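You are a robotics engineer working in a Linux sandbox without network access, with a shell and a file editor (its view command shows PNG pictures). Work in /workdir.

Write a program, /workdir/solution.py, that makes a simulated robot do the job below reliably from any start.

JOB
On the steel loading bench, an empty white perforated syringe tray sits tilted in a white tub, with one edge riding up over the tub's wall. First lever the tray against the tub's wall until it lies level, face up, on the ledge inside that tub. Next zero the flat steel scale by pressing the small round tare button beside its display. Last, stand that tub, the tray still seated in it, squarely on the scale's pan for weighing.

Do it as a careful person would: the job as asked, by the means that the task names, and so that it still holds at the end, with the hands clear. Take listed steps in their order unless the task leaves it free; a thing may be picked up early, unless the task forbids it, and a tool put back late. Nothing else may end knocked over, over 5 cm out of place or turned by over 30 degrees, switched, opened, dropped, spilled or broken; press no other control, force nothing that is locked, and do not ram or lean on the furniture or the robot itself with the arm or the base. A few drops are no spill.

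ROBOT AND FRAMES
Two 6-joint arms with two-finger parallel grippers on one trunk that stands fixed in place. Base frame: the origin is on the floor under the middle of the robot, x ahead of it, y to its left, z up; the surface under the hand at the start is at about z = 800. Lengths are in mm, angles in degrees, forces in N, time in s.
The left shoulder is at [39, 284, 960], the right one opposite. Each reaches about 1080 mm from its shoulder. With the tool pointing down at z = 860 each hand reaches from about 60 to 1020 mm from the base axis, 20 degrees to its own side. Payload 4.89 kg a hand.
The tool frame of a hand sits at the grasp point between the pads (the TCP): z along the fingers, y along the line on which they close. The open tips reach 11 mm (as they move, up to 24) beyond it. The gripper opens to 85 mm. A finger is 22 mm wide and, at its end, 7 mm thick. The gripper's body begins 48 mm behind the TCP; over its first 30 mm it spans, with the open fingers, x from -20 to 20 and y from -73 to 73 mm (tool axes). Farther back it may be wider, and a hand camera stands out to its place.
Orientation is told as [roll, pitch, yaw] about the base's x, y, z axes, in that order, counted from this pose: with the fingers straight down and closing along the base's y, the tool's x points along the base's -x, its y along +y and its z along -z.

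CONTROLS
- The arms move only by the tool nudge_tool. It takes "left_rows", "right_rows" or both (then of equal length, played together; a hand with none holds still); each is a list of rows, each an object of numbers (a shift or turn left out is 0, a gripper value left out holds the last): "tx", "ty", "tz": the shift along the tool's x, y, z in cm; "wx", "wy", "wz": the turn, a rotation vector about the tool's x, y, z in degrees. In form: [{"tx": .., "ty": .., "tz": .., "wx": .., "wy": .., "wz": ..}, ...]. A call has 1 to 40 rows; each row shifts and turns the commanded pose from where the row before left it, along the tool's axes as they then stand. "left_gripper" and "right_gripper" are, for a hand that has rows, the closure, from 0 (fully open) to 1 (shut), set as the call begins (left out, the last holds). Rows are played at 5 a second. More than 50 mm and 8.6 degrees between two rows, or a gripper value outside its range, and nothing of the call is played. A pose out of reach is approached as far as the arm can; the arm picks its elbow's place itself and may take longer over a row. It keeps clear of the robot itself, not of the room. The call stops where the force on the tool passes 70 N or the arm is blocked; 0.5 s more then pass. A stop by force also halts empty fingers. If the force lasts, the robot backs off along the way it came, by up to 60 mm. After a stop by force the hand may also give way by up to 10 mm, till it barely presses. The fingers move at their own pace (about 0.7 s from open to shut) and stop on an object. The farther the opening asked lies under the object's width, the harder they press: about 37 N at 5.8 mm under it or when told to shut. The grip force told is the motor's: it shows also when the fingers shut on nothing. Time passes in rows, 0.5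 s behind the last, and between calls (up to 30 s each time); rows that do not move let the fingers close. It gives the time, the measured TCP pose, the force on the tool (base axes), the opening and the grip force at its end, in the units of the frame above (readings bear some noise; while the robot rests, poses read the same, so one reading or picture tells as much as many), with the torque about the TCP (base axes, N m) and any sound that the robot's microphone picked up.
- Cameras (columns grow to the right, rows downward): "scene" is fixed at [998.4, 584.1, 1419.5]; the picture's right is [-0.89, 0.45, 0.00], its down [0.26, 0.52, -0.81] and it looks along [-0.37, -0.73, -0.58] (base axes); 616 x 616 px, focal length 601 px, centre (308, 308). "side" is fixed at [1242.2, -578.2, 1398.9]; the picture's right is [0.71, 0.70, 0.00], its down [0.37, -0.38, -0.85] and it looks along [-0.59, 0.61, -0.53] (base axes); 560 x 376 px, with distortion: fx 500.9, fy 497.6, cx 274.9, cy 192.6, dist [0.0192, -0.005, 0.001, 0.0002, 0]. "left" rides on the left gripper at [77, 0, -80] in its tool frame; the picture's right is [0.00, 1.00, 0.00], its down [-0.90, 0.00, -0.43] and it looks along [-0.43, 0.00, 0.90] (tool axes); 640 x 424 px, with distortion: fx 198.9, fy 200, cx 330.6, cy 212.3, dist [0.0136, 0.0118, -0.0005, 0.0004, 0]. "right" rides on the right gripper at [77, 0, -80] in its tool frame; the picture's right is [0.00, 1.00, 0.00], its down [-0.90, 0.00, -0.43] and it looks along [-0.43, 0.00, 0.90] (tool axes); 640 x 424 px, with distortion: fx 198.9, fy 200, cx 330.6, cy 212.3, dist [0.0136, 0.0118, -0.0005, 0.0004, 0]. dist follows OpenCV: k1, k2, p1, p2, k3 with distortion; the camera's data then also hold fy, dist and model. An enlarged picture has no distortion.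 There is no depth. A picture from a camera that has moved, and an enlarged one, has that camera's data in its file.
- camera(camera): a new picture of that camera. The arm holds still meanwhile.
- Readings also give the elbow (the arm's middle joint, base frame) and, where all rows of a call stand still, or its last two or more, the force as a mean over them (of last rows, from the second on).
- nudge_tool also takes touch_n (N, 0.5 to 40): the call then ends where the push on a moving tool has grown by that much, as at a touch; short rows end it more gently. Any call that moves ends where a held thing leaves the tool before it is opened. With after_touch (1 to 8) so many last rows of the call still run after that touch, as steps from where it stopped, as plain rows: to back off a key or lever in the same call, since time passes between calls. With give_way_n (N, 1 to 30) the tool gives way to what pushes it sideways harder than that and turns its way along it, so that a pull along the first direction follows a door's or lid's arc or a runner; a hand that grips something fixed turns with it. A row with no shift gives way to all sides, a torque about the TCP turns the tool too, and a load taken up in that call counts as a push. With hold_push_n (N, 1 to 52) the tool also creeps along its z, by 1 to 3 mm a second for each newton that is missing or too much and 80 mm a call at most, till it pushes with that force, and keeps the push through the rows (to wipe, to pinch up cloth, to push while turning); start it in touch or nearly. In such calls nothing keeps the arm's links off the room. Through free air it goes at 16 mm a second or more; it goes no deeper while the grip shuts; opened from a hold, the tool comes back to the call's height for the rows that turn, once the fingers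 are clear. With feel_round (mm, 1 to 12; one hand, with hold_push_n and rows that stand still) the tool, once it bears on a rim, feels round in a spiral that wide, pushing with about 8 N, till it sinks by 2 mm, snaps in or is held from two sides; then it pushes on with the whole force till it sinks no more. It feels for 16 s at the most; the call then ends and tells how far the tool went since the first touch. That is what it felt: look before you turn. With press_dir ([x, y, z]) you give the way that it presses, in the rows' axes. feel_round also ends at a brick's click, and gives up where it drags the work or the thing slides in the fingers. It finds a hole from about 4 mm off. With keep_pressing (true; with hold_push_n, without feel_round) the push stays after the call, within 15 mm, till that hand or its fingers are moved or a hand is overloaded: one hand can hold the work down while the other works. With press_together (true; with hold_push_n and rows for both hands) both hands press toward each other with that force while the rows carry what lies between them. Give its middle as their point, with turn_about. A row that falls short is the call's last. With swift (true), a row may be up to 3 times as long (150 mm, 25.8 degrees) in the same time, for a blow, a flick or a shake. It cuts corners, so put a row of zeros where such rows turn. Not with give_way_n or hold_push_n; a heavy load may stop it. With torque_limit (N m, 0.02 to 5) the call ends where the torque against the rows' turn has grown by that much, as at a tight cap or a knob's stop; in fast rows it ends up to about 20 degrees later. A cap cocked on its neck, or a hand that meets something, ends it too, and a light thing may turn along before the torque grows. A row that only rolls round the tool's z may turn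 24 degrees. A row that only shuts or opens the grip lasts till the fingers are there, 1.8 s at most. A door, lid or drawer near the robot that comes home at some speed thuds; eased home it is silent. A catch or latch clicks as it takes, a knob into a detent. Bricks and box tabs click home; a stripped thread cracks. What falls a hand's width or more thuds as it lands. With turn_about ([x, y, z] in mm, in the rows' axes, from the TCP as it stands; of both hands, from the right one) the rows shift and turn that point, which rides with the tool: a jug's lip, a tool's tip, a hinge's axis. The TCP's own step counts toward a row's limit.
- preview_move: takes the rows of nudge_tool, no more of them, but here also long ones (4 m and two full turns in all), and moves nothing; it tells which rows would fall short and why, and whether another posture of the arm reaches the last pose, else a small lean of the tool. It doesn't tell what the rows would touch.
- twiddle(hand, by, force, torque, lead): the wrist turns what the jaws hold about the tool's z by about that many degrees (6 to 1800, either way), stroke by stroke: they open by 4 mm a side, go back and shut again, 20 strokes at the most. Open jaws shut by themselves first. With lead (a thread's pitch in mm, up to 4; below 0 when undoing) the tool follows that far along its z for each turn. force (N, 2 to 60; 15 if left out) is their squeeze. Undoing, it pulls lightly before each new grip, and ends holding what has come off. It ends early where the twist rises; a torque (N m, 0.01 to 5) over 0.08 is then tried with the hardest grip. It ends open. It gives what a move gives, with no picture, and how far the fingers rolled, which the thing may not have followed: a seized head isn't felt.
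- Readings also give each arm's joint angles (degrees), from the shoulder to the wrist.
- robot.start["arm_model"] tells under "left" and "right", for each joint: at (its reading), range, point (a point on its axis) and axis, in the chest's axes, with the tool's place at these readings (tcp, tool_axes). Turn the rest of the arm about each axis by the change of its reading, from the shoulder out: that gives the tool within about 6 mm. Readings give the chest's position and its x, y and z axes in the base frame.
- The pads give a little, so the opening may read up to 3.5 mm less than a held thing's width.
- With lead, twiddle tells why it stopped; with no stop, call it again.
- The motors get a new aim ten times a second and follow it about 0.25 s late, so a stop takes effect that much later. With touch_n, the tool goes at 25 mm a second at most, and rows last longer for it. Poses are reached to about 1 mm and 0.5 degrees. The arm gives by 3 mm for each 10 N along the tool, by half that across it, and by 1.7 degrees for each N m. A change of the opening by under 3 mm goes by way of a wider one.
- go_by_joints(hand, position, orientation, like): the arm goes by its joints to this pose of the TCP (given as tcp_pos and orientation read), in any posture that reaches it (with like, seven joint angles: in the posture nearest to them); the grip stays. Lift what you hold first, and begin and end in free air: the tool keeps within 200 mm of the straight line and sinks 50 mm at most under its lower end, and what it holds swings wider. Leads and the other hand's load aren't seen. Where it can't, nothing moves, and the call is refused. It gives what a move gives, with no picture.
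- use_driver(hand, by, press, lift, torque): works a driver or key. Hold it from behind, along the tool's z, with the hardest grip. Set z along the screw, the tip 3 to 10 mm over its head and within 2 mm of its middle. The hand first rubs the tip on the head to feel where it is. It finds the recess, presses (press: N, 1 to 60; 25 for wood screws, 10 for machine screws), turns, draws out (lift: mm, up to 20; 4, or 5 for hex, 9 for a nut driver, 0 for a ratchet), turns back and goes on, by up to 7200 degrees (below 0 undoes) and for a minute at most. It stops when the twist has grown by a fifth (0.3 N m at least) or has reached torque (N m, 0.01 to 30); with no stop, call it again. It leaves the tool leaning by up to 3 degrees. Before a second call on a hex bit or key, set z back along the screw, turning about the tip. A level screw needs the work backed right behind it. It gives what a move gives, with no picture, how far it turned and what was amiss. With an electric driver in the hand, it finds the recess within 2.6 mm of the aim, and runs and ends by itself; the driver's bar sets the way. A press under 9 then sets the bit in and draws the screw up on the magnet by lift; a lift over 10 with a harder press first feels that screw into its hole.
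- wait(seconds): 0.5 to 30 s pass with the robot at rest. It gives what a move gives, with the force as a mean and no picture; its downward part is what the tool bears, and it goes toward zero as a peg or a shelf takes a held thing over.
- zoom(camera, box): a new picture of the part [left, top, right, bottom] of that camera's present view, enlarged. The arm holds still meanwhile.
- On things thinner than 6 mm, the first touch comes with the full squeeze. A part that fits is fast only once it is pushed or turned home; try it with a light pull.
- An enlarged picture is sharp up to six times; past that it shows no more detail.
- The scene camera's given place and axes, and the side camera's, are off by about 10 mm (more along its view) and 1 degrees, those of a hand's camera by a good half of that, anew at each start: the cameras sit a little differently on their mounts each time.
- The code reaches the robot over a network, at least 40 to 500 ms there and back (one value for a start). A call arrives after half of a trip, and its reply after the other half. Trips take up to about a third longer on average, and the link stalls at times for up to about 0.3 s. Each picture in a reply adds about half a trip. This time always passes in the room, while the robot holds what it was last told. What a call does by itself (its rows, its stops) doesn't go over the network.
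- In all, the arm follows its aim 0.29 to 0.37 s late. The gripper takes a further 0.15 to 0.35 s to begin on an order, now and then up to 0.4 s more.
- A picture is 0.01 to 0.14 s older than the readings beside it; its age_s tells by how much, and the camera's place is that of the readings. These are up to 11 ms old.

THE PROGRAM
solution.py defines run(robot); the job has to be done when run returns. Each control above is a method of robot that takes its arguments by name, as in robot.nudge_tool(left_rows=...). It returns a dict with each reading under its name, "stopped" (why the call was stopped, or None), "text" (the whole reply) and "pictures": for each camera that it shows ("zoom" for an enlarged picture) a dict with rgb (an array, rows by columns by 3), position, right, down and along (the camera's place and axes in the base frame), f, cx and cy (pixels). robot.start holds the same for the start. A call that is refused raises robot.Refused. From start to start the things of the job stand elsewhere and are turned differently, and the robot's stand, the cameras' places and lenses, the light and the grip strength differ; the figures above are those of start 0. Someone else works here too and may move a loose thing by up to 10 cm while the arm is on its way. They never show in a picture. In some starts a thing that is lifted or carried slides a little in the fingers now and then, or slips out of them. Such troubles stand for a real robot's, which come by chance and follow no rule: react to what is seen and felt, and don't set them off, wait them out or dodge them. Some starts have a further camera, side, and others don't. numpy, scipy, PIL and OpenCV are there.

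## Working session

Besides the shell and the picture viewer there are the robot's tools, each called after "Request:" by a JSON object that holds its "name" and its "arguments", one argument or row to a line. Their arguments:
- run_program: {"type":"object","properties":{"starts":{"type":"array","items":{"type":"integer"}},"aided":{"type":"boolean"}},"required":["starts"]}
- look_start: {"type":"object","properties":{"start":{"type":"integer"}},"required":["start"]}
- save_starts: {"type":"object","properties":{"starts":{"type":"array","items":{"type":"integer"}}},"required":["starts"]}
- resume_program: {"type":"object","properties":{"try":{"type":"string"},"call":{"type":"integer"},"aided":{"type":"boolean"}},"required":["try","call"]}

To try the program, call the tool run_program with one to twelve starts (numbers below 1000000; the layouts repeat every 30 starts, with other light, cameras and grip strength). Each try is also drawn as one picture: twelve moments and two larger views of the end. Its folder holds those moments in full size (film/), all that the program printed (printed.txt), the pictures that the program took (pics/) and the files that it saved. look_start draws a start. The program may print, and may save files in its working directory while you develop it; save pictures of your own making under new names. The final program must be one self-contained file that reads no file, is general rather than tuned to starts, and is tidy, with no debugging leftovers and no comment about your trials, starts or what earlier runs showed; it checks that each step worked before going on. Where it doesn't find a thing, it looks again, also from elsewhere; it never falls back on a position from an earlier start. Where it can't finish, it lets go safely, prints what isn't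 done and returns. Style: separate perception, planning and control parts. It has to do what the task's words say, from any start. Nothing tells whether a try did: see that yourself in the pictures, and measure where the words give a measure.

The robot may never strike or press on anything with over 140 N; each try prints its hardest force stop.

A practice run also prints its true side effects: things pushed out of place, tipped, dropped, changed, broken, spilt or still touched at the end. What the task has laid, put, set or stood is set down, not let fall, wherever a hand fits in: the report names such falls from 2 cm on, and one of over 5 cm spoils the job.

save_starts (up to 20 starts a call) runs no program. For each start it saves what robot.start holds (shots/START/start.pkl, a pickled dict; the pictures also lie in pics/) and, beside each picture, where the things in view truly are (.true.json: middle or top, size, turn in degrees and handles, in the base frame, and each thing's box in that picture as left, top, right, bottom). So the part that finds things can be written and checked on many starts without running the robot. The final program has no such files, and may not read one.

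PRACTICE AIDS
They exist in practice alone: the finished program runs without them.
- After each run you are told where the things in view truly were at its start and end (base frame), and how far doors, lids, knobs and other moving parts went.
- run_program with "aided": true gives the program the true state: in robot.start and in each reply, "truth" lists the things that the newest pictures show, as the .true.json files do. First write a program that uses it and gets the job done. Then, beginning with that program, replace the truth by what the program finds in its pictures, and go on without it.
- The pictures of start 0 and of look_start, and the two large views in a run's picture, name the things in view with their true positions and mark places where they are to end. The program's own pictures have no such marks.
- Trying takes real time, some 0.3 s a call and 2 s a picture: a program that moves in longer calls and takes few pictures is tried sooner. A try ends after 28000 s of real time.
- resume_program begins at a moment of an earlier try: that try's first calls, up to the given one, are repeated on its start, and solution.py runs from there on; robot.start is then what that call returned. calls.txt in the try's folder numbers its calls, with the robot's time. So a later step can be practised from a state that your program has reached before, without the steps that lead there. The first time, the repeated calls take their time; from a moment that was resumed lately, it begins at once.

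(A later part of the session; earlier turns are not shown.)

Request:
{"name": "run_program", "arguments": {
  "starts": [160210,164231,168252,172273,176294,180315,184336,188357,192378,196399]
}}

```text
start 160210: the program ran to its end; ended at 151 s after 84 calls; force stops 0; side effects: none; picture: runs/040_start160210/film.png
truly, at the start (base frame, mm): empty syringe tray middle [368.0, -134.0, 900.0], turned 1.0 degrees; seat of tub A438 top [457.0, -132.0, 866.0], turned 1.0 degrees; tare button middle [693.0, 142.0, 819.0], slid to -0.0 (shut 0.0, open 2.0); empty syringe tub middle [457.0, -132.0, 848.0], turned 1.0 degrees; kitchen scale pan top [837.0, 220.0, 818.0], turned -90.0 degrees; sponge middle [509.0, 250.0, 816.0]; magnifying glass middle [514.0, 445.0, 809.0], turned -85.0 degrees; batch card middle [629.0, 470.0, 800.0], turned -86.0 degrees; marker cap middle [822.0, -87.0, 808.0], turned 8.0 degrees; reject pot lid middle [940.0, -70.0, 916.0], turned -90.0 degrees; bench scale middle [819.0, 220.0, 809.0], turned -90.0 degrees; ink pad middle [784.0, 440.0, 808.0], turned -90.0 degrees; spray bottle trigger middle [917.0, 455.0, 1025.0], turned to -0.0 degrees (shut 0.0, open 20.0); felt marker middle [815.0, -34.0, 808.0], turned 8.0 degrees; reject pot middle [940.0, -70.0, 859.0], turned -90.0 degrees; sound sample syringe middle [611.0, -582.0, 809.0], turned -87.0 degrees
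truly, at the end (base frame, mm): empty syringe tray middle [835.0, 225.0, 893.0], turned 1.0 degrees; seat of tub A438 top [837.0, 223.0, 884.0], turned 0.0 degrees; tare button middle [693.0, 142.0, 819.0], slid to -0.0 (shut 0.0, open 2.0); empty syringe tub middle [837.0, 223.0, 866.0], turned 0.0 degrees; kitchen scale pan top [837.0, 220.0, 818.0], turned -90.0 degrees; tip cap middle [577.0, -584.0, 808.0], turned -87.0 degrees; tip cap middle [577.0, -611.0, 808.0], turned -92.0 degrees; magnifying glass middle [514.0, 445.0, 809.0], turned -85.0 degrees; tip cap middle [577.0, -648.0, 808.0], turned -88.0 degrees; tip cap middle [577.0, -675.0, 808.0], turned -94.0 degrees; sound sample syringe middle [611.0, -582.0, 809.0], turned -87.0 degrees; sound sample syringe middle [611.0, -612.0, 809.0], turned -92.0 degrees; steel sample dish middle [610.0, -630.0, 811.0], turned -90.0 degrees; sound sample syringe middle [611.0, -647.0, 809.0], turned -88.0 degrees; cracked sample syringe middle [611.0, -677.0, 809.0], turned -94.0 degrees; batch card middle [629.0, 470.0, 800.0], turned -86.0 degrees
truly, parts that move: tare button slides from 0 (shut) to 2 (open) mm: -0 at the start, -0 to 1.5 on the way, -0 at the end; spray bottle trigger turns from 0 (shut) to 20 (open) degrees: -0 at the start, -0 to -0 on the way, -0 at the end
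The tray is seated, the scale is zeroed and the tub stands on its pan.

start 164231: the program ran to its end; ended at 151 s after 89 calls; force stops 0; side effects: none; picture: runs/040_start164231/film.png
truly, at the start (base frame, mm): empty syringe tray middle [487.0, -57.0, 900.0], turned -1.0 degrees; seat of tub A438 top [576.0, -59.0, 866.0], turned -1.0 degrees; tare button middle [844.0, 86.0, 819.0], slid to -0.0 (shut 0.0, open 2.0); empty syringe tub middle [576.0, -59.0, 848.0], turned -1.0 degrees; kitchen scale pan top [988.0, 164.0, 818.0], turned -90.0 degrees; sponge middle [660.0, 194.0, 816.0]; magnifying glass middle [665.0, 389.0, 809.0], turned -85.0 degrees; batch card middle [780.0, 414.0, 800.0], turned -86.0 degrees
truly, at the end (base frame, mm): empty syringe tray middle [988.0, 165.0, 893.0], turned 1.0 degrees; seat of tub A438 top [990.0, 165.0, 884.0], turned 1.0 degrees; tare button middle [844.0, 86.0, 819.0], slid to -0.0 (shut 0.0, open 2.0); empty syringe tub middle [990.0, 165.0, 866.0], turned 1.0 degrees; kitchen scale pan top [988.0, 164.0, 818.0], turned -90.0 degrees; tip cap middle [677.0, -583.0, 808.0], turned -87.0 degrees; tip cap middle [677.0, -611.0, 808.0], turned -92.0 degrees; tip cap middle [677.0, -648.0, 808.0], turned -88.0 degrees; tip cap middle [678.0, -674.0, 808.0], turned -94.0 degrees; sound sample syringe middle [711.0, -582.0, 809.0], turned -87.0 degrees; sound sample syringe middle [711.0, -612.0, 809.0], turned -92.0 degrees; steel sample dish middle [710.0, -630.0, 811.0], turned -90.0 degrees; sound sample syringe middle [711.0, -647.0, 809.0], turned -88.0 degrees; magnifying glass middle [665.0, 389.0, 809.0], turned -85.0 degrees
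truly, parts that move: tare button slides from 0 (shut) to 2 (open) mm: -0 at the start, -0 to 1.5 on the way, -0 at the end
The tray is seated, the scale is zeroed and the tub stands on its pan.

start 168252: the program ran to its end; ended at 150 s after 90 calls; force stops 0; side effects: none; picture: runs/040_start168252/film.png
truly, at the start (base frame, mm): empty syringe tray middle [500.0, -230.0, 900.0], turned 58.0 degrees; seat of tub A438 top [547.0, -154.0, 866.0], turned 58.0 degrees; tare button middle [844.0, 92.0, 819.0], slid to -0.0 (shut 0.0, open 2.0); empty syringe tub middle [547.0, -154.0, 848.0], turned 58.0 degrees; kitchen scale pan top [988.0, 170.0, 818.0], turned -90.0 degrees; sponge middle [660.0, 200.0, 816.0]; magnifying glass middle [665.0, 395.0, 809.0], turned -85.0 degrees
truly, at the end (base frame, mm): empty syringe tray middle [990.0, 173.0, 893.0], turned 0.0 degrees; seat of tub A438 top [992.0, 171.0, 884.0], turned 0.0 degrees; tare button middle [844.0, 92.0, 819.0], slid to -0.0 (shut 0.0, open 2.0); empty syringe tub middle [992.0, 171.0, 866.0], turned 0.0 degrees; kitchen scale pan top [988.0, 170.0, 818.0], turned -90.0 degrees; tip cap middle [677.0, -584.0, 808.0], turned -87.0 degrees; tip cap middle [677.0, -611.0, 808.0], turned -92.0 degrees; sound sample syringe middle [711.0, -582.0, 809.0], turned -87.0 degrees; sound sample syringe middle [711.0, -612.0, 809.0], turned -92.0 degrees; steel sample dish middle [710.0, -630.0, 811.0], turned -90.0 degrees; magnifying glass middle [665.0, 395.0, 809.0], turned -85.0 degrees; sound sample syringe middle [711.0, -647.0, 809.0], turned -88.0 degrees
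truly, parts that move: tare button slides from 0 (shut) to 2 (open) mm: -0 at the start, -0 to 1.5 on the way, -0 at the end; spray bottle trigger turns from 0 (shut) to 20 (open) degrees: -0 at the start, -0 to -0 on the way, -0 at the end
The tray is seated, the scale is zeroed and the tub stands on its pan.

start 172273: the program ran to its end; ended at 182 s after 90 calls; force stops 0; side effects: none; picture: runs/040_start172273/film.png
truly, at the start (base frame, mm): empty syringe tray middle [593.0, -223.0, 900.0], turned 173.0 degrees; seat of tub A438 top [505.0, -213.0, 866.0], turned 174.0 degrees; tare button middle [770.0, 142.0, 819.0], slid to -0.0 (shut 0.0, open 2.0); empty syringe tub middle [505.0, -213.0, 848.0], turned 174.0 degrees; kitchen scale pan top [914.0, 220.0, 818.0], turned -90.0 degrees; sponge middle [586.0, 250.0, 816.0]; magnifying glass middle [591.0, 445.0, 809.0], turned -85.0 degrees
truly, at the end (base frame, mm): empty syringe tray middle [913.0, 222.0, 893.0], turned 180.0 degrees; seat of tub A438 top [911.0, 220.0, 884.0], turned 180.0 degrees; tare button middle [770.0, 142.0, 819.0], slid to -0.0 (shut 0.0, open 2.0); empty syringe tub middle [911.0, 220.0, 866.0], turned 180.0 degrees; kitchen scale pan top [914.0, 220.0, 818.0], turned -90.0 degrees; tip cap middle [577.0, -583.0, 808.0], turned -87.0 degrees; tip cap middle [577.0, -611.0, 808.0], turned -92.0 degrees; tip cap middle [577.0, -648.0, 808.0], turned -88.0 degrees; tip cap middle [578.0, -674.0, 808.0], turned -94.0 degrees; sound sample syringe middle [611.0, -582.0, 809.0], turned -87.0 degrees; sound sample syringe middle [611.0, -612.0, 809.0], turned -92.0 degrees; steel sample dish middle [610.0, -630.0, 811.0], turned -90.0 degrees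; sound sample syringe middle [611.0, -647.0, 809.0], turned -88.0 degrees; magnifying glass middle [591.0, 445.0, 809.0], turned -85.0 degrees; cracked sample syringe middle [611.0, -677.0, 809.0], turned -94.0 degrees; wiping cloth middle [628.0, 668.0, 801.0], its own corners [[525.0, 768.0, 803.0], [526.0, 571.0, 801.0], [724.0, 571.0, 801.0], [723.0, 769.0, 802.0]], 100% lying open
truly, parts that move: tare button slides from 0 (shut) to 2 (open) mm: -0 at the start, -0 to 1.6 on the way, -0 at the end; spray bottle trigger turns from 0 (shut) to 20 (open) degrees: -0 at the start, -0 to -0 on the way, -0 at the end
The tray is seated, the scale is zeroed and the tub stands on its pan.

start 176294: the program ran to its end; ended at 161 s after 87 calls; force stops 0; side effects: none; picture: runs/040_start176294/film.png
truly, at the start (base frame, mm): empty syringe tray middle [614.0, -183.0, 900.0], turned -66.0 degrees; seat of tub A438 top [651.0, -264.0, 866.0], turned -66.0 degrees; tare button middle [746.0, 92.0, 819.0], slid to -0.0 (shut 0.0, open 2.0); empty syringe tub middle [651.0, -264.0, 848.0], turned -66.0 degrees; kitchen scale pan top [890.0, 170.0, 818.0], turned -90.0 degrees; sponge middle [562.0, 200.0, 816.0]; tip cap middle [627.0, -634.0, 808.0], turned -87.0 degrees; sound sample syringe middle [661.0, -632.0, 809.0], turned -87.0 degrees; tip cap middle [627.0, -661.0, 808.0], turned -92.0 degrees; magnifying glass middle [567.0, 395.0, 809.0], turned -85.0 degrees; sound sample syringe middle [661.0, -662.0, 809.0], turned -92.0 degrees; steel sample dish middle [660.0, -680.0, 811.0], turned -90.0 degrees
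truly, at the end (base frame, mm): empty syringe tray middle [891.0, 174.0, 893.0], turned 0.0 degrees; seat of tub A438 top [894.0, 171.0, 884.0], turned 0.0 degrees; tare button middle [746.0, 92.0, 819.0], slid to -0.0 (shut 0.0, open 2.0); empty syringe tub middle [894.0, 171.0, 866.0], turned 0.0 degrees; kitchen scale pan top [890.0, 170.0, 818.0], turned -90.0 degrees; tip cap middle [627.0, -661.0, 808.0], turned -92.0 degrees; tip cap middle [627.0, -698.0, 808.0], turned -88.0 degrees; magnifying glass middle [567.0, 395.0, 809.0], turned -85.0 degrees; tip cap middle [627.0, -725.0, 808.0], turned -94.0 degrees; sound sample syringe middle [661.0, -662.0, 809.0], turned -92.0 degrees; steel sample dish middle [660.0, -680.0, 811.0], turned -90.0 degrees; sound sample syringe middle [661.0, -697.0, 809.0], turned -88.0 degrees; wiping cloth middle [678.0, 618.0, 801.0], its own corners [[575.0, 718.0, 803.0], [576.0, 521.0, 801.0], [774.0, 521.0, 801.0], [773.0, 718.0, 802.0]], 100% lying open; cracked sample syringe middle [661.0, -727.0, 809.0], turned -94.0 degrees; batch card middle [682.0, 420.0, 800.0], turned -86.0 degrees
truly, parts that move: tare button slides from 0 (shut) to 2 (open) mm: -0 at the start, -0 to 1.5 on the way, -0 at the end; spray bottle trigger turns from 0 (shut) to 20 (open) degrees: -0 at the start, -0 to -0 on the way, -0 at the end
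The tray is seated, the scale is zeroed and the tub stands on its pan.

start 180315: the program ran to its end; ended at 160 s after 86 calls; force stops 0; side effects: none; picture: runs/040_start180315/film.png
truly, at the start (base frame, mm): empty syringe tray middle [575.0, -253.0, 900.0], turned 150.0 degrees; seat of tub A438 top [498.0, -209.0, 866.0], turned 150.0 degrees; tare button middle [794.0, 0.0, 819.0], slid to -0.0 (shut 0.0, open 2.0); empty syringe tub middle [498.0, -209.0, 848.0], turned 150.0 degrees; kitchen scale pan top [938.0, 78.0, 818.0], turned -90.0 degrees; sponge middle [610.0, 108.0, 816.0]; magnifying glass middle [615.0, 303.0, 809.0], turned -85.0 degrees; batch card middle [730.0, 328.0, 800.0], turned -86.0 degrees
truly, at the end (base frame, mm): empty syringe tray middle [941.0, 77.0, 893.0], turned 180.0 degrees; seat of tub A438 top [939.0, 78.0, 884.0], turned 180.0 degrees; tare button middle [794.0, 0.0, 819.0], slid to -0.0 (shut 0.0, open 2.0); empty syringe tub middle [939.0, 78.0, 866.0], turned 180.0 degrees; kitchen scale pan top [938.0, 78.0, 818.0], turned -90.0 degrees; tip cap middle [627.0, -684.0, 808.0], turned -87.0 degrees; tip cap middle [627.0, -711.0, 808.0], turned -92.0 degrees; wiping cloth middle [678.0, 568.0, 801.0], its own corners [[575.0, 668.0, 803.0], [576.0, 471.0, 801.0], [774.0, 471.0, 801.0], [773.0, 668.0, 802.0]], 100% lying open; sound sample syringe middle [661.0, -682.0, 809.0], turned -87.0 degrees; tip cap middle [627.0, -748.0, 808.0], turned -88.0 degrees; sound sample syringe middle [661.0, -712.0, 809.0], turned -92.0 degrees; steel sample dish middle [660.0, -730.0, 811.0], turned -90.0 degrees; tip cap middle [627.0, -775.0, 808.0], turned -94.0 degrees; sound sample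 syringe middle [661.0, -747.0, 809.0], turned -88.0 degrees
truly, parts that move: tare button slides from 0 (shut) to 2 (open) mm: -0 at the start, -0 to 1.5 on the way, -0 at the end; spray bottle trigger turns from 0 (shut) to 20 (open) degrees: -0 at the start, -0 to -0 on the way, -0 at the end
The tray is seated, the scale is zeroed and the tub stands on its pan.

start 184336: the program ran to its end; ended at 236 s after 112 calls; force stops 0; side effects: none; picture: runs/040_start184336/film.png
truly, at the start (base frame, mm): empty syringe tray middle [580.0, -32.0, 900.0], turned -131.0 degrees; seat of tub A438 top [522.0, -99.0, 866.0], turned -131.0 degrees; tare button middle [768.0, 92.0, 819.0], slid to -0.0 (shut 0.0, open 2.0); empty syringe tub middle [522.0, -99.0, 848.0], turned -131.0 degrees; kitchen scale pan top [912.0, 170.0, 818.0], turned -90.0 degrees; sponge middle [584.0, 200.0, 816.0]; magnifying glass middle [589.0, 395.0, 809.0], turned -85.0 degrees; marker cap middle [822.0, -137.0, 808.0], turned 8.0 degrees; batch card middle [704.0, 420.0, 800.0], turned -86.0 degrees; reject pot lid middle [940.0, -120.0, 916.0], turned -90.0 degrees; felt marker middle [815.0, -84.0, 808.0], turned 8.0 degrees; spray bottle trigger middle [992.0, 405.0, 1025.0], turned to -0.0 degrees (shut 0.0, open 20.0); ink pad middle [859.0, 390.0, 808.0], turned -90.0 degrees; reject pot middle [940.0, -120.0, 859.0], turned -90.0 degrees; bench scale middle [894.0, 170.0, 809.0], turned -90.0 degrees; glass syringe middle [816.0, -584.0, 854.0], turned -90.0 degrees
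truly, at the end (base frame, mm): empty syringe tray middle [910.0, 177.0, 893.0], turned 180.0 degrees; seat of tub A438 top [912.0, 174.0, 884.0], turned 180.0 degrees; tare button middle [768.0, 92.0, 819.0], slid to -0.0 (shut 0.0, open 2.0); empty syringe tub middle [912.0, 174.0, 866.0], turned 180.0 degrees; kitchen scale pan top [912.0, 170.0, 818.0], turned -90.0 degrees; tip cap middle [577.0, -634.0, 808.0], turned -87.0 degrees; tip cap middle [577.0, -661.0, 808.0], turned -92.0 degrees; sound sample syringe middle [611.0, -632.0, 809.0], turned -87.0 degrees; tip cap middle [577.0, -698.0, 808.0], turned -88.0 degrees; sound sample syringe middle [611.0, -662.0, 809.0], turned -92.0 degrees; wiping cloth middle [628.0, 618.0, 801.0], its own corners [[525.0, 718.0, 803.0], [526.0, 521.0, 801.0], [724.0, 521.0, 801.0], [723.0, 718.0, 802.0]], 100% lying open; tip cap middle [577.0, -725.0, 808.0], turned -94.0 degrees; steel sample dish middle [610.0, -680.0, 811.0], turned -90.0 degrees; sound sample syringe middle [611.0, -697.0, 809.0], turned -88.0 degrees; magnifying glass middle [589.0, 395.0, 809.0], turned -85.0 degrees; cracked sample syringe middle [611.0, -727.0, 809.0], turned -94.0 degrees
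truly, parts that move: tare button slides from 0 (shut) to 2 (open) mm: -0 at the start, -0 to 1.6 on the way, -0 at the end; spray bottle trigger turns from 0 (shut) to 20 (open) degrees: -0 at the start, -0 to -0 on the way, -0 at the end
The tray is seated, the scale is zeroed and the tub stands on its pan.

start 188357: the program ran to its end; ended at 199 s after 93 calls; force stops 0; side effects: none; picture: runs/040_start188357/film.png
truly, at the start (base frame, mm): empty syringe tray middle [418.0, -254.0, 900.0], turned -22.0 degrees; seat of tub A438 top [501.0, -287.0, 866.0], turned -22.0 degrees; tare button middle [794.0, 43.0, 819.0], slid to -0.0 (shut 0.0, open 2.0); empty syringe tub middle [501.0, -287.0, 848.0], turned -22.0 degrees; kitchen scale pan top [938.0, 121.0, 818.0], turned -90.0 degrees; sponge middle [610.0, 151.0, 816.0]; magnifying glass middle [615.0, 346.0, 809.0], turned -85.0 degrees; tip cap middle [627.0, -633.0, 808.0], turned -87.0 degrees; sound sample syringe middle [661.0, -632.0, 809.0], turned -87.0 degrees; tip cap middle [627.0, -661.0, 808.0], turned -92.0 degrees; sound sample syringe middle [661.0, -662.0, 809.0], turned -92.0 degrees
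truly, at the end (base frame, mm): empty syringe tray middle [937.0, 124.0, 893.0], turned 0.0 degrees; seat of tub A438 top [939.0, 125.0, 884.0], turned 0.0 degrees; tare button middle [794.0, 43.0, 819.0], slid to -0.0 (shut 0.0, open 2.0); empty syringe tub middle [939.0, 125.0, 866.0], turned 0.0 degrees; kitchen scale pan top [938.0, 121.0, 818.0], turned -90.0 degrees; tip cap middle [627.0, -661.0, 808.0], turned -92.0 degrees; tip cap middle [627.0, -698.0, 808.0], turned -88.0 degrees; sound sample syringe middle [661.0, -632.0, 809.0], turned -87.0 degrees; tip cap middle [628.0, -724.0, 808.0], turned -94.0 degrees; sound sample syringe middle [661.0, -662.0, 809.0], turned -92.0 degrees; wiping cloth middle [678.0, 618.0, 801.0], its own corners [[575.0, 718.0, 803.0], [576.0, 521.0, 801.0], [774.0, 521.0, 801.0], [773.0, 719.0, 802.0]], 100% lying open; steel sample dish middle [660.0, -680.0, 811.0], turned -90.0 degrees; sound sample syringe middle [661.0, -697.0, 809.0], turned -88.0 degrees; cracked sample syringe middle [661.0, -727.0, 809.0], turned -94.0 degrees; magnifying glass middle [615.0, 346.0, 809.0], turned -85.0 degrees
truly, parts that move: tare button slides from 0 (shut) to 2 (open) mm: -0 at the start, -0 to 1.6 on the way, -0 at the end; spray bottle trigger turns from 0 (shut) to 20 (open) degrees: -0 at the start, -0 to -0 on the way, -0 at the end
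The tray is seated, the scale is zeroed and the tub stands on its pan.

start 192378: the program ran to its end; ended at 164 s after 89 calls; force stops 0; side effects: none; picture: runs/040_start192378/film.png
truly, at the start (base frame, mm): empty syringe tray middle [446.0, -243.0, 900.0], turned 5.0 degrees; seat of tub A438 top [535.0, -236.0, 866.0], turned 5.0 degrees; tare button middle [692.0, 92.0, 819.0], slid to -0.0 (shut 0.0, open 2.0); empty syringe tub middle [535.0, -236.0, 848.0], turned 5.0 degrees; kitchen scale pan top [836.0, 170.0, 818.0], turned -90.0 degrees; sponge middle [508.0, 200.0, 816.0]; tip cap middle [577.0, -634.0, 808.0], turned -87.0 degrees; sound sample syringe middle [611.0, -632.0, 809.0], turned -87.0 degrees; tip cap middle [577.0, -661.0, 808.0], turned -92.0 degrees; magnifying glass middle [513.0, 395.0, 809.0], turned -85.0 degrees; sound sample syringe middle [611.0, -662.0, 809.0], turned -92.0 degrees; steel sample dish middle [610.0, -680.0, 811.0], turned -90.0 degrees; bench scale middle [818.0, 170.0, 809.0], turned -90.0 degrees; tip cap middle [577.0, -698.0, 808.0], turned -88.0 degrees; sound sample syringe middle [611.0, -697.0, 809.0], turned -88.0 degrees
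truly, at the end (base frame, mm): empty syringe tray middle [837.0, 170.0, 893.0], turned 0.0 degrees; seat of tub A438 top [839.0, 171.0, 884.0], turned 0.0 degrees; tare button middle [692.0, 92.0, 819.0], slid to -0.0 (shut 0.0, open 2.0); empty syringe tub middle [839.0, 171.0, 866.0], turned 0.0 degrees; kitchen scale pan top [836.0, 170.0, 818.0], turned -90.0 degrees; tip cap middle [577.0, -634.0, 808.0], turned -87.0 degrees; tip cap middle [577.0, -661.0, 808.0], turned -92.0 degrees; magnifying glass middle [513.0, 395.0, 809.0], turned -85.0 degrees; sound sample syringe middle [611.0, -632.0, 809.0], turned -87.0 degrees; tip cap middle [577.0, -698.0, 808.0], turned -88.0 degrees; sound sample syringe middle [611.0, -662.0, 809.0], turned -92.0 degrees; wiping cloth middle [628.0, 618.0, 801.0], its own corners [[525.0, 718.0, 803.0], [526.0, 521.0, 801.0], [724.0, 521.0, 801.0], [723.0, 718.0, 802.0]], 100% lying open; tip cap middle [577.0, -725.0, 808.0], turned -94.0 degrees; steel sample dish middle [610.0, -680.0, 811.0], turned -90.0 degrees; sound sample syringe middle [611.0, -697.0, 809.0], turned -88.0 degrees; batch card middle [628.0, 420.0, 800.0], turned -86.0 degrees
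truly, parts that move: tare button slides from 0 (shut) to 2 (open) mm: -0 at the start, -0 to 1.5 on the way, -0 at the end; spray bottle trigger turns from 0 (shut) to 20 (open) degrees: -0 at the start, -0 to -0 on the way, -0 at the end
The tray is seated, the scale is zeroed and the tub stands on its pan.

start 196399: the program ran to its end; ended at 190 s after 89 calls; force stops 0; side effects: none; picture: runs/040_start196399/film.png
truly, at the start (base frame, mm): empty syringe tray middle [596.0, -180.0, 900.0], turned -66.0 degrees; seat of tub A438 top [632.0, -261.0, 866.0], turned -66.0 degrees; tare button middle [794.0, 47.0, 819.0], slid to -0.0 (shut 0.0, open 2.0); empty syringe tub middle [632.0, -261.0, 848.0], turned -66.0 degrees; kitchen scale pan top [938.0, 125.0, 818.0], turned -90.0 degrees; sponge middle [610.0, 155.0, 816.0]; magnifying glass middle [615.0, 350.0, 809.0], turned -85.0 degrees; batch card middle [730.0, 375.0, 800.0], turned -86.0 degrees
truly, at the end (base frame, mm): empty syringe tray middle [939.0, 128.0, 893.0], turned 0.0 degrees; seat of tub A438 top [941.0, 125.0, 884.0], turned 0.0 degrees; tare button middle [794.0, 47.0, 819.0], slid to -0.0 (shut 0.0, open 2.0); empty syringe tub middle [941.0, 125.0, 866.0], turned 0.0 degrees; kitchen scale pan top [938.0, 125.0, 818.0], turned -90.0 degrees; tip cap middle [627.0, -634.0, 808.0], turned -87.0 degrees; tip cap middle [627.0, -661.0, 808.0], turned -92.0 degrees; tip cap middle [627.0, -698.0, 808.0], turned -88.0 degrees; sound sample syringe middle [661.0, -632.0, 809.0], turned -87.0 degrees; tip cap middle [627.0, -725.0, 808.0], turned -94.0 degrees; sound sample syringe middle [661.0, -662.0, 809.0], turned -92.0 degrees; wiping cloth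 middle [678.0, 618.0, 801.0], its own corners [[575.0, 718.0, 803.0], [576.0, 521.0, 801.0], [774.0, 521.0, 801.0], [773.0, 718.0, 802.0]], 100% lying open; steel sample dish middle [660.0, -680.0, 811.0], turned -90.0 degrees; sound sample syringe middle [661.0, -697.0, 809.0], turned -88.0 degrees; cracked sample syringe middle [661.0, -727.0, 809.0], turned -94.0 degrees; magnifying glass middle [615.0, 350.0, 809.0], turned -85.0 degrees
truly, parts that move: tare button slides from 0 (shut) to 2 (open) mm: -0 at the start, -0 to 1.6 on the way, -0 at the end; spray bottle trigger turns from 0 (shut) to 20 (open) degrees: -0 at the start, -0 to -0 on the way, -0 at the end
The tray is seated, the scale is zeroed and the tub stands on its pan.
```

```bash
cd /workdir && cut -c1-260 runs/040_start184336/calls.txt | sed -n 1,115p; cat runs/040_start184336/printed.txt; ls runs/040_start184336 runs/040_start184336/pics
```

```text
1 0.2 s camera
2 3.9 s nudge_tool
3 6.9 s nudge_tool
4 7.3 s zoom
5 8.1 s zoom
6 9.0 s zoom
7 13.5 s nudge_tool
8 17.6 s nudge_tool
9 18.0 s zoom
10 20.4 s nudge_tool
11 20.8 s zoom
12 25.1 s nudge_tool
13 28.9 s nudge_tool
14 29.4 s zoom
15 32.0 s nudge_tool
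16 32.4 s zoom
17 35.7 s nudge_tool
18 36.1 s zoom
19 36.9 s zoom
20 37.7 s zoom
21 41.2 s nudge_tool
22 41.6 s zoom
23 44.8 s nudge_tool
24 52.4 s nudge_tool
25 54.1 s nudge_tool
26 56.6 s nudge_tool
27 56.9 s zoom
28 60.9 s nudge_tool
29 61.3 s camera
30 63.7 s zoom
31 68.1 s nudge_tool
32 68.5 s zoom
33 71.0 s nudge_tool
34 71.5 s zoom
35 75.7 s nudge_tool
36 80.0 s nudge_tool
37 82.5 s nudge_tool
38 84.2 s nudge_tool
39 86.0 s nudge_tool
40 86.5 s zoom
41 87.3 s zoom
42 91.5 s nudge_tool
43 94.9 s nudge_tool
44 95.3 s zoom
45 99.3 s nudge_tool
46 103.5 s nudge_tool
47 103.8 s zoom
48 107.4 s nudge_tool
49 109.8 s nudge_tool
50 112.4 s nudge_tool
51 114.9 s nudge_tool
52 115.2 s preview_move
53 117.3 s nudge_tool
54 117.6 s zoom
55 118.5 s preview_move
56 119.9 s nudge_tool
57 120.3 s zoom
58 121.2 s preview_move
59 122.8 s nudge_tool
60 123.2 s zoom
61 124.1 s preview_move
62 127.1 s nudge_tool
63 127.5 s zoom
64 128.4 s preview_move
65 131.4 s nudge_tool
66 131.8 s zoom
67 134.4 s nudge_tool
68 136.7 s nudge_tool
69 139.2 s nudge_tool
70 142.5 s nudge_tool
71 145.2 s nudge_tool
72 148.4 s nudge_tool
73 149.8 s nudge_tool
74 153.9 s nudge_tool
75 157.9 s nudge_tool
76 158.3 s zoom
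77 161.5 s nudge_tool
78 161.9 s zoom
79 166.0 s nudge_tool
80 170.0 s nudge_tool
81 170.4 s zoom
82 174.0 s nudge_tool
83 176.5 s nudge_tool
84 179.2 s nudge_tool
85 181.6 s nudge_tool
86 182.0 s preview_move
87 183.9 s nudge_tool
88 184.3 s zoom
89 185.1 s preview_move
90 188.2 s nudge_tool
91 188.6 s zoom
92 189.2 s zoom
93 190.0 s zoom
94 191.1 s preview_move
95 194.5 s nudge_tool
96 194.9 s zoom
97 195.7 s preview_move
98 199.2 s nudge_tool
99 199.6 s zoom
100 202.4 s nudge_tool
101 205.8 s nudge_tool
102 208.2 s nudge_tool
103 211.4 s nudge_tool
104 213.7 s nudge_tool
105 216.9 s nudge_tool
106 218.5 s nudge_tool
107 223.6 s nudge_tool
108 227.8 s nudge_tool
109 228.2 s zoom
110 231.1 s nudge_tool
111 231.5 s zoom
112 236.0 s nudge_tool
The tray is seated, the scale is zeroed and the tub stands on its pan.
runs/040_start184336:
calls.txt
film
film.png
pics
printed.txt
solution.py

runs/040_start184336/pics:
000_left.json
000_left.png
000_right.json
000_right.png
000_scene.json
000_scene.png
000_side.json
000_side.png
001_scene.json
001_scene.png
005_zoom.json
005_zoom.png
006_zoom.json
006_zoom.png
007_zoom.json
007_zoom.png
011_zoom.json
011_zoom.png
014_zoom.json
014_zoom.png
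018_zoom.json
018_zoom.png
020_zoom.json
020_zoom.png
023_zoom.json
023_zoom.png
024_zoom.json
024_zoom.png
025_zoom.json
025_zoom.png
028_zoom.json
028_zoom.png
034_zoom.json
034_zoom.png
037_scene.json
037_scene.png
038_zoom.json
038_zoom.png
041_zoom.json
041_zoom.png
043_zoom.json
043_zoom.png
051_zoom.json
051_zoom.png
052_zoom.json
052_zoom.png
056_zoom.json
056_zoom.png
060_zoom.json
060_zoom.png
069_zoom.json
069_zoom.png
072_zoom.json
072_zoom.png
076_zoom.json
076_zoom.png
079_zoom.json
079_zoom.png
083_zoom.json
083_zoom.png
096_zoom.json
096_zoom.png
098_zoom.json
098_zoom.png
102_zoom.json
102_zoom.png
110_zoom.json
110_zoom.png
114_zoom.json
114_zoom.png
115_zoom.json
115_zoom.png
116_zoom.json
116_zoom.png
119_zoom.json
119_zoom.png
123_zoom.json
123_zoom.png
135_zoom.json
135_zoom.png
137_zoom.json
137_zoom.png
```

View /workdir/runs/040_start184336/film.png

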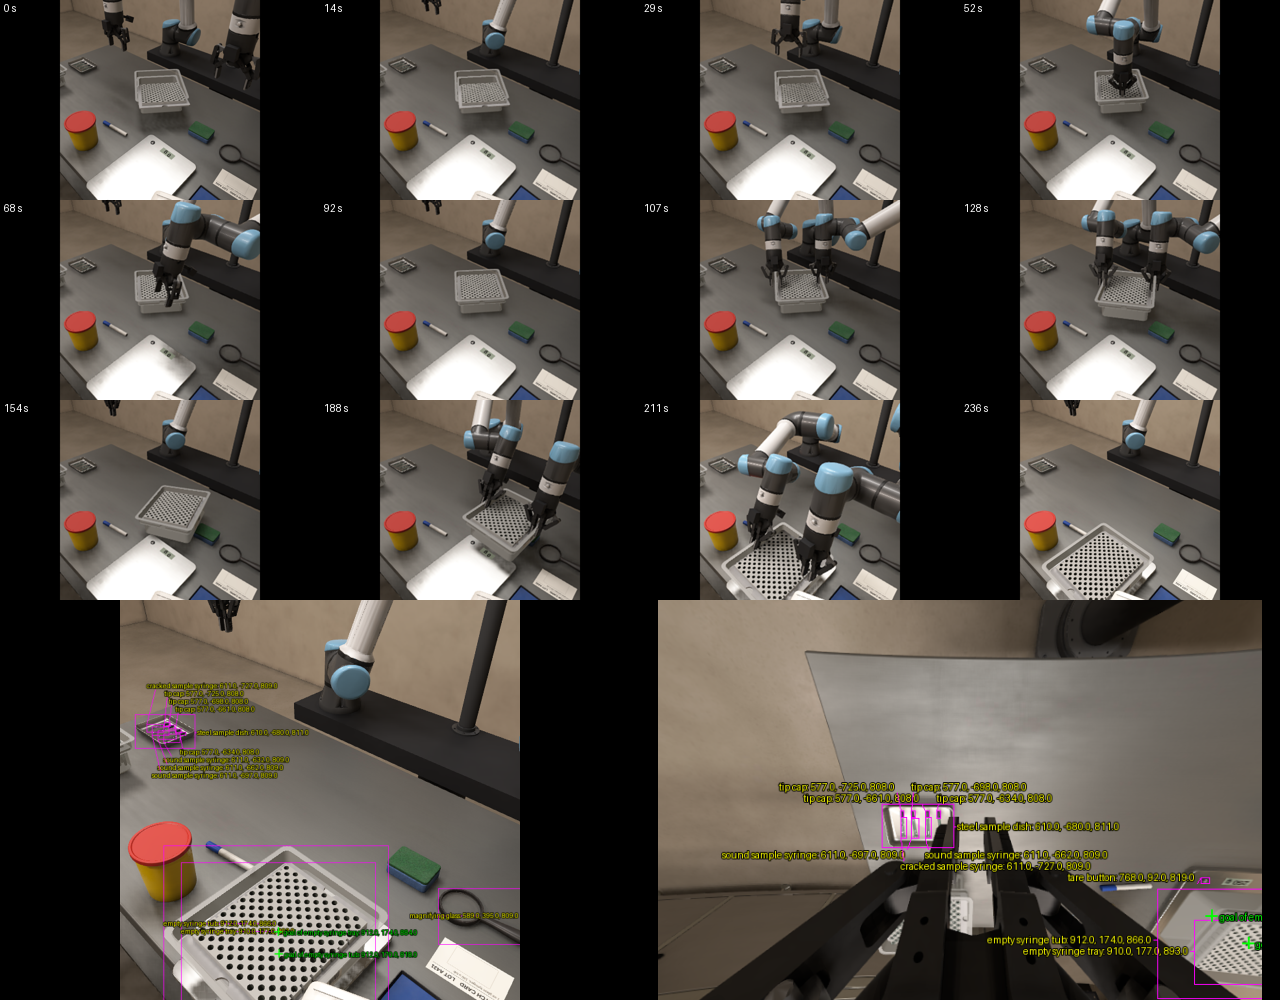

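```bash
cd /workdir && python - <<'E'
from PIL import Image, ImageDraw
d='runs/040_start184336/pics/'
names=['069','072','076','079','083','096','098','102','110']
W=420
im=Image.new('RGB',(W*3,300*3))
for i,n in enumerate(names):
    p=Image.open(d+n+'_zoom.png').convert('RGB'); p.thumbnail((W,300))
    ImageDraw.Draw(p).text((4,4),n,fill=(255,255,0))
    im.paste(p,((i%3)*W,(i//3)*300))
im.save('/workdir/m_184336.png')
E
ls runs/040_start184336/film; cat x_peek.py; grep -n "def " solution.py | sed -n 60,140p
```

```text
00_0s.png
01_14s.png
02_29s.png
03_52s.png
04_68s.png
05_92s.png
06_107s.png
07_128s.png
08_154s.png
09_188s.png
10_211s.png
11_236s.png
def run(robot):
    r = robot.start
    print(r['clock'], r['stopped'], r.get('heard'))
    for h in ('left','right'):
        print(h, r[h+'_tcp_pos'], r[h+'_orientation'], r[h+'_wrist_force'], r[h+'_torque'], r[h+'_finger_gap'], r[h+'_grip_force'])
    r = robot.camera(camera='scene')
    for t in r['truth']:
        if t['name'] in ('empty syringe tray','empty syringe tub'): print(t['name'], t.get('centre'), t.get('yaw'), t.get('tilt'))
579:    def skeleton(self, hand, pose):
600:    def reaches(self, hand, *poses):
603:    def fit_together(self, *poses):
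611:    def free_paths(self, starts, goals, stride=45.0, swing=7.0):
627:def plan_look(arms, hand, target, swing, slant, distance):
640:def plan_calibration(arms, middle, twist):
654:def downhill(tray):
658:def low_edge(tray):
663:def plan_lever(arms, tray, overrun):
688:def plan_press(arms, scale):
700:def tub_under(tray):
705:def tray_in(tub):
709:def rim_grip(hand, along, lean):
715:def backed_off(grip):
719:def grip_depth(grip):
724:def carry_route(tub, scale, spot):
734:def grip_options(arms, hand, waypoints):
744:def plan_carry(arms, tub, scale, spot):
759:def plan_drag(arms, tub, scale, spot):
792:    def __init__(self, robot, arms):
798:    def measured(self, hand):
802:    def holds_rim(self, hand):
806:    def rows(self, paths):
807:        def row(first, second):
813:    def can_play(self, paths):
817:    def play(self, paths, opening=None, **options):
836:    def straight(self, goals, stride, **options):
841:    def lift(self, hands, height, stride, **options):
844:    def set_opening(self, hands, opening):
847:    def ease_off(self, hand):
856:    def travel(self, goals, opening=None):
866:    def rise(self, hands, height):
878:    def park(self, hands=HANDS):
884:    def travel_alone(self, hand, goal, opening):
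894:    def __init__(self, hands, grips):
897:    def pose(self):
902:    def holds(self):
906:    def note_grips(self, tub):
909:    def allow_for_slide(self, seen_tub):
916:    def hover(self, tub):
921:    def take(self, tub):
932:    def move(self, goal):
938:    def set_down(self, pan_z):
944:    def let_go(self):
955:    def __init__(self, robot, arms, hands):
961:    def view_of(self, camera, picture):
964:    def whole(self, camera):
967:    def close_up(self, camera, target, radius):
979:    def aim_hand(self, hand, target, swing, slant, distance):
985:    def survey(self):
996:    def sight_tray(self, camera, near, radius=180.0):
1003:    def search_tilted_tray(self):
1010:    def sight_tray_all_round(self, middle, twist):
1020:    def calibrate_on_tray(self):
1032:    def glance_at_tray(self, near, cameras):
1040:    def locate_tray(self, near):
1053:    def glance_at_scale(self, near, cameras):
1062:    def inspect_scale(self, near):
1072:    def locate_scale(self, near):
1086:    def display_shows_load(self, scale):
1101:    def __init__(self, robot):
1108:    def tray_has_moved(self, cameras):
1116:    def scale_has_moved(self, cameras):
1126:    def seat_tray(self):
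1135:    def tray_lies_level(self, ground_z):
1139:    def lever_once(self, overrun):
1153:    def tare_scale(self):
1163:    def press_once(self, push):
1178:    def weigh_tub(self):
1191:    def move_tub(self, spot):
1207:    def tub_stands_at(self, place):
1212:    def carry_once(self, tub, grips, spot):
1225:    def drag_once(self, spot):
1239:    def follow(self, carrier, route):
1250:    def put_down(self, carrier):
1256:def run(robot):
```

View /workdir/m_184336.png

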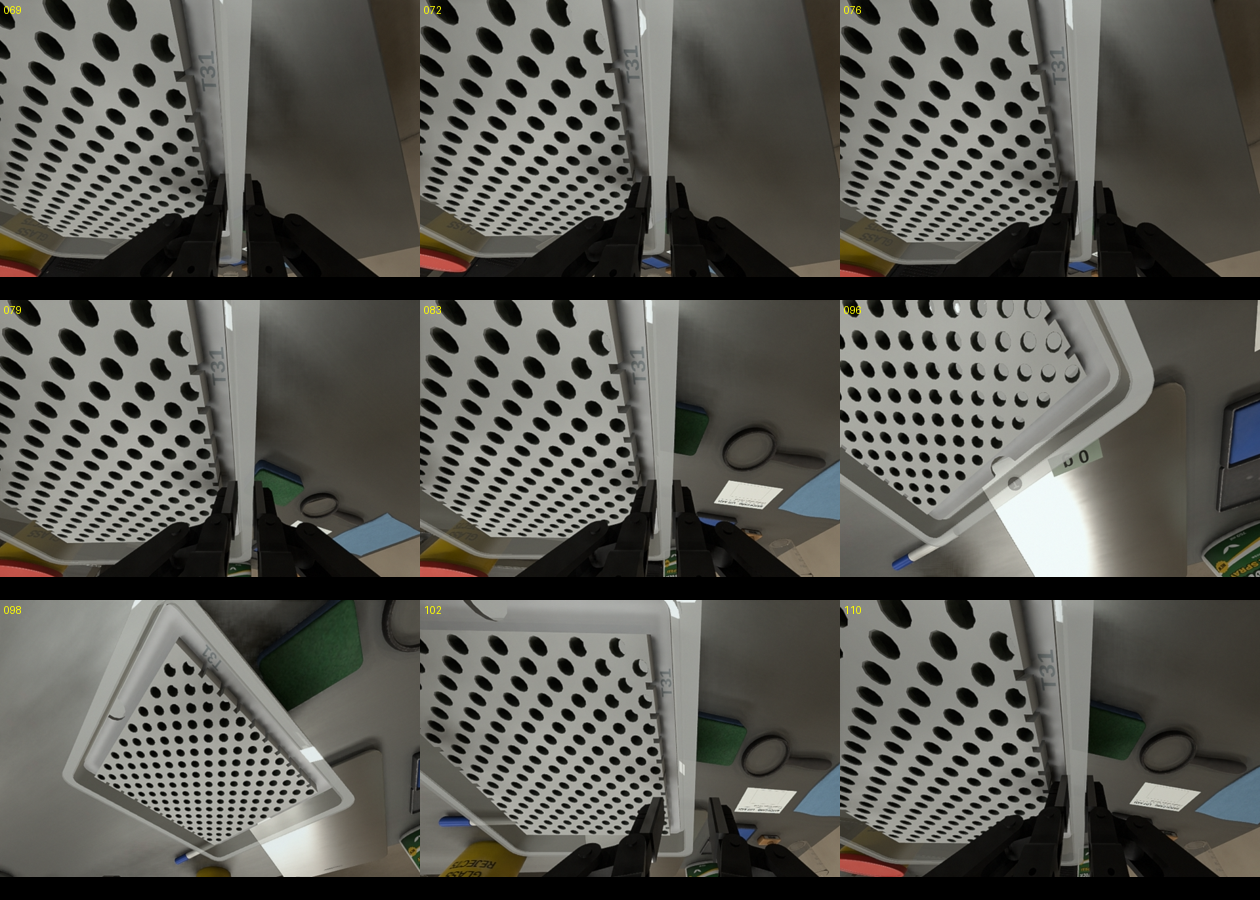

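```bash
cd /workdir && sed -n 798,805p solution.py; sed -n 890,952p solution.py; sed -n 1175,1271p solution.py; cp x_peek.py solution.py
```

```text
    def measured(self, hand):
        place, angles = self.readings[hand + "_tcp_pos"], self.readings[hand + "_orientation"]
        return shift(*place) @ turn("xyz", angles) @ TOOL_DOWN

    def holds_rim(self, hand):
        gap, squeeze = self.readings[hand + "_finger_gap"], self.readings[hand + "_grip_force"]
        return RIM_GAPS[0] < gap < RIM_GAPS[1] and squeeze > 5.0


class Carrier:
    """Holds the tub by its long walls and moves it as one body."""

    def __init__(self, hands, grips):
        self.hands, self.grips = hands, grips

    def pose(self):
        """Where the tub is, if it has not slid in the fingers."""
        poses = [self.hands.aim[hand] @ np.linalg.inv(grip) for hand, grip in self.grips.items()]
        return blend(poses[0], poses[-1], 0.5)

    def holds(self):
        return all(self.hands.holds_rim(hand) and grip_depth(grip) > LEAST_GRIP_DEPTH
                   for hand, grip in self.grips.items())

    def note_grips(self, tub):
        self.grips = {hand: between(tub, self.hands.aim[hand]) for hand in self.grips}

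    def allow_for_slide(self, seen_tub):
        """Takes the grips to be what a picture shows. Tells whether the tub had slid."""
        slid = differ(self.pose(), seen_tub, 3.0, 1.3)
        if slid:
            self.note_grips(seen_tub)
        return slid

    def hover(self, tub):
        goals = {hand: backed_off(tub @ grip) for hand, grip in self.grips.items()}
        self.hands.park()
        self.hands.travel(goals, WIDE_STRADDLE)

    def take(self, tub):
        """Straddles the walls, narrows the fingers so that they pass the tray's block, and grips."""
        entries = {hand: shift(z=GRIP_ENTRY) @ tub @ grip for hand, grip in self.grips.items()}
        if not self.hands.straight(entries, 4.0, touch_n=5.0):
            return False
        self.hands.set_opening(self.grips, NARROW_STRADDLE)
        self.hands.lift(self.grips, -GRIP_ENTRY, 2.0, touch_n=5.0)
        self.hands.set_opening(self.grips, 0.0)
        self.note_grips(tub)
        return self.holds()

    def move(self, goal):
        """Tells whether the tub got there and is still held well."""
        path = subdivide([self.pose(), goal, goal], 12.0, 3.0)
        paths = {hand: [pose @ grip for pose in path] for hand, grip in self.grips.items()}
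        return self.holds() and self.hands.can_play(paths) and self.hands.play(paths) and self.holds()

    def set_down(self, pan_z):
        """Lowers what is held until it bears on something: slowly from just above the pan's height."""
        holders = [hand for hand in self.grips if self.hands.holds_rim(hand)]
        if holders and self.hands.lift(holders, min(pan_z + 8.0 - self.pose()[2, 3], 0.0), 3.0, touch_n=4.0):
            self.hands.lift(holders, -CARRY_HEIGHT, 0.8, touch_n=4.0)

    def let_go(self):
        """One hand after the other, so that the opening inner fingers cannot clamp the tray between them."""
        for hand in self.grips:
            self.hands.set_opening([hand], LOOSE_STRADDLE)
            self.hands.ease_off(hand)
            self.hands.straight({hand: backed_off(self.hands.aim[hand])}, 5.0)


class Eyes:

    # ---- Step 3: stand the tub on the pan --------------------------------------------

    def weigh_tub(self):
        """Stands the tub on the pan. If it came down on the button on its way, the scale is zeroed anew."""
        self.tray = self.eyes.locate_tray(self.tray)
        on_bench = between(self.scale, tub_under(self.tray))[:3, 3]
        for _ in range(3):
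            clicks = self.hands.clicks
            self.move_tub(PAN_MIDDLE)
            if self.hands.clicks == clicks:
                return
            self.move_tub(on_bench)
            self.tare_scale()
        raise Failure("the tub keeps upsetting the scale's zero")

    def move_tub(self, spot):
        """Stands the tub, square to the scale, on a spot given in the scale's frame."""
        for _ in range(8):
            plan = plan_carry(self.arms, tub_under(self.tray), self.scale, spot)
            if plan:
                self.carry_once(*plan, spot)
            else:
                self.drag_once(spot)
            self.hands.park()
            seen = self.eyes.inspect_scale(self.scale)
            self.scale = self.scale if seen is None else seen
            self.tray = self.eyes.locate_tray(self.tray)
            if self.tub_stands_at(self.scale @ shift(*spot)):
                return
        raise Failure("the tub does not stand squarely in its place")

    def tub_stands_at(self, place):
        offset = between(place, tub_under(self.tray))
        centred = np.all(abs(offset[:2, 3]) < 7.0)
        return centred and abs(wrapped(yaw_of(offset), 180.0)) < 3.0 and self.tray_lies_level(place[2, 3])

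    def carry_once(self, tub, grips, spot):
        carrier = Carrier(self.hands, grips)
        carrier.hover(tub)
        if self.tray_has_moved([*grips, *self.eyes.fixed]):
            return
        try:
            route = carry_route(tub, self.scale, spot)
            if carrier.take(tub) and self.follow(carrier, route[:-1]):
                moved = self.scale_has_moved(self.eyes.fixed)
                self.follow(carrier, carry_route(carrier.pose(), self.scale, spot) if moved else route[-1:])
        finally:
            self.put_down(carrier)

    def drag_once(self, spot):
        """Slides the tub along the bench to where both hands can take it."""
        plan = plan_drag(self.arms, tub_under(self.tray), self.scale, spot)
        if plan is None:
            raise Failure("the hands cannot take the tub to its place")
        tub, grips, goal = plan
        carrier = Carrier(self.hands, grips)
        carrier.hover(tub)
        try:
            if carrier.take(tub):
                carrier.move(goal)
        finally:
            self.put_down(carrier)

    def follow(self, carrier, route):
        """Carries the tub in short legs and looks after each how it hangs. False if the hold fails."""
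        for waypoint in subdivide([carrier.pose(), *route], 135.0, 30.0):
            for _ in range(3):
                if not carrier.move(waypoint):
                    return False
                seen = self.eyes.glance_at_tray(tray_in(waypoint), [*HANDS, *self.eyes.fixed])
                if seen is None or not carrier.allow_for_slide(tub_under(seen)):
                    break
        return True

    def put_down(self, carrier):
        carrier.set_down(self.scale[2, 3])
        self.tray = tray_in(level_pose(carrier.pose(), self.scale[2, 3]))
        carrier.let_go()


def run(robot):
    job = Job(robot)
    steps = {"seating the tray": job.seat_tray, "zeroing the scale": job.tare_scale,
             "standing the tub on the pan": job.weigh_tub}
    for index, step in enumerate(steps.values()):
        try:
            step()
        except (Failure, robot.Refused) as trouble:
            print(f"Not done: {', '.join(list(steps)[index:])} ({trouble}).")
            break
    else:
        print("The tray is seated, the scale is zeroed and the tub stands on its pan.")
    try:
        job.hands.park()
    except (Failure, robot.Refused) as trouble:
        print(f"Not done: drawing the hands back ({trouble}).")
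```

Request:
{"name": "resume_program", "arguments": {
  "try": "040_start184336",
  "call": 62,
  "aided": true
}}

```text
start 184336: the program ran to its end; ended at 128 s after 1 calls; force stops 0; side effects: tub empty is still touched; picture: runs/041_start184336/film.png
truly, at the start (base frame, mm): empty syringe tray middle [580.0, -32.0, 900.0], turned -131.0 degrees; seat of tub A438 top [522.0, -99.0, 866.0], turned -131.0 degrees; tare button middle [768.0, 92.0, 819.0], slid to -0.0 (shut 0.0, open 2.0); empty syringe tub middle [522.0, -99.0, 848.0], turned -131.0 degrees; kitchen scale pan top [912.0, 170.0, 818.0], turned -90.0 degrees; sponge middle [584.0, 200.0, 816.0]; magnifying glass middle [589.0, 395.0, 809.0], turned -85.0 degrees; marker cap middle [822.0, -137.0, 808.0], turned 8.0 degrees; batch card middle [704.0, 420.0, 800.0], turned -86.0 degrees; reject pot lid middle [940.0, -120.0, 916.0], turned -90.0 degrees; felt marker middle [815.0, -84.0, 808.0], turned 8.0 degrees; spray bottle trigger middle [992.0, 405.0, 1025.0], turned to -0.0 degrees (shut 0.0, open 20.0); ink pad middle [859.0, 390.0, 808.0], turned -90.0 degrees; reject pot middle [940.0, -120.0, 859.0], turned -90.0 degrees; bench scale middle [894.0, 170.0, 809.0], turned -90.0 degrees; glass syringe middle [816.0, -584.0, 854.0], turned -90.0 degrees
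truly, at the end (base frame, mm): empty syringe tray middle [564.0, -10.0, 920.0], turned -147.0 degrees; seat of tub A438 top [564.0, -9.0, 911.0], turned -147.0 degrees; tare button middle [768.0, 92.0, 819.0], slid to -0.0 (shut 0.0, open 2.0); empty syringe tub middle [564.0, -9.0, 893.0], turned -147.0 degrees; kitchen scale pan top [912.0, 170.0, 818.0], turned -90.0 degrees; sponge middle [584.0, 200.0, 816.0]; felt marker middle [815.0, -84.0, 808.0], turned 8.0 degrees; marker cap middle [822.0, -137.0, 808.0], turned 8.0 degrees; reject pot lid middle [940.0, -120.0, 916.0], turned -90.0 degrees; reject pot middle [940.0, -120.0, 859.0], turned -90.0 degrees; magnifying glass middle [589.0, 395.0, 809.0], turned -85.0 degrees; bench scale middle [894.0, 170.0, 809.0], turned -90.0 degrees; batch card middle [704.0, 420.0, 800.0], turned -86.0 degrees
truly, parts that move: tare button slides from 0 (shut) to 2 (open) mm: -0 at the start, -0 to 1.6 on the way, -0 at the end; spray bottle trigger turns from 0 (shut) to 20 (open) degrees: -0 at the start, -0 to -0 on the way, -0 at the end
127.1 None None
left [502.2, 87.4, 958.3] [1.0, -14.3, 32.4] [-1.3, 1.1, -1.1] [0.11, -0.15, 0.02] 12.2 37.8
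right [627.4, -105.1, 955.4] [1.3, -28.2, 32.0] [1.6, -1.6, -2.3] [-0.17, 0.13, -0.13] 12.1 37.6
empty syringe tray [564.0, -10.0, 921.0] -147.0 1
empty syringe tub [564.0, -9.0, 894.0] -147.0 1
```

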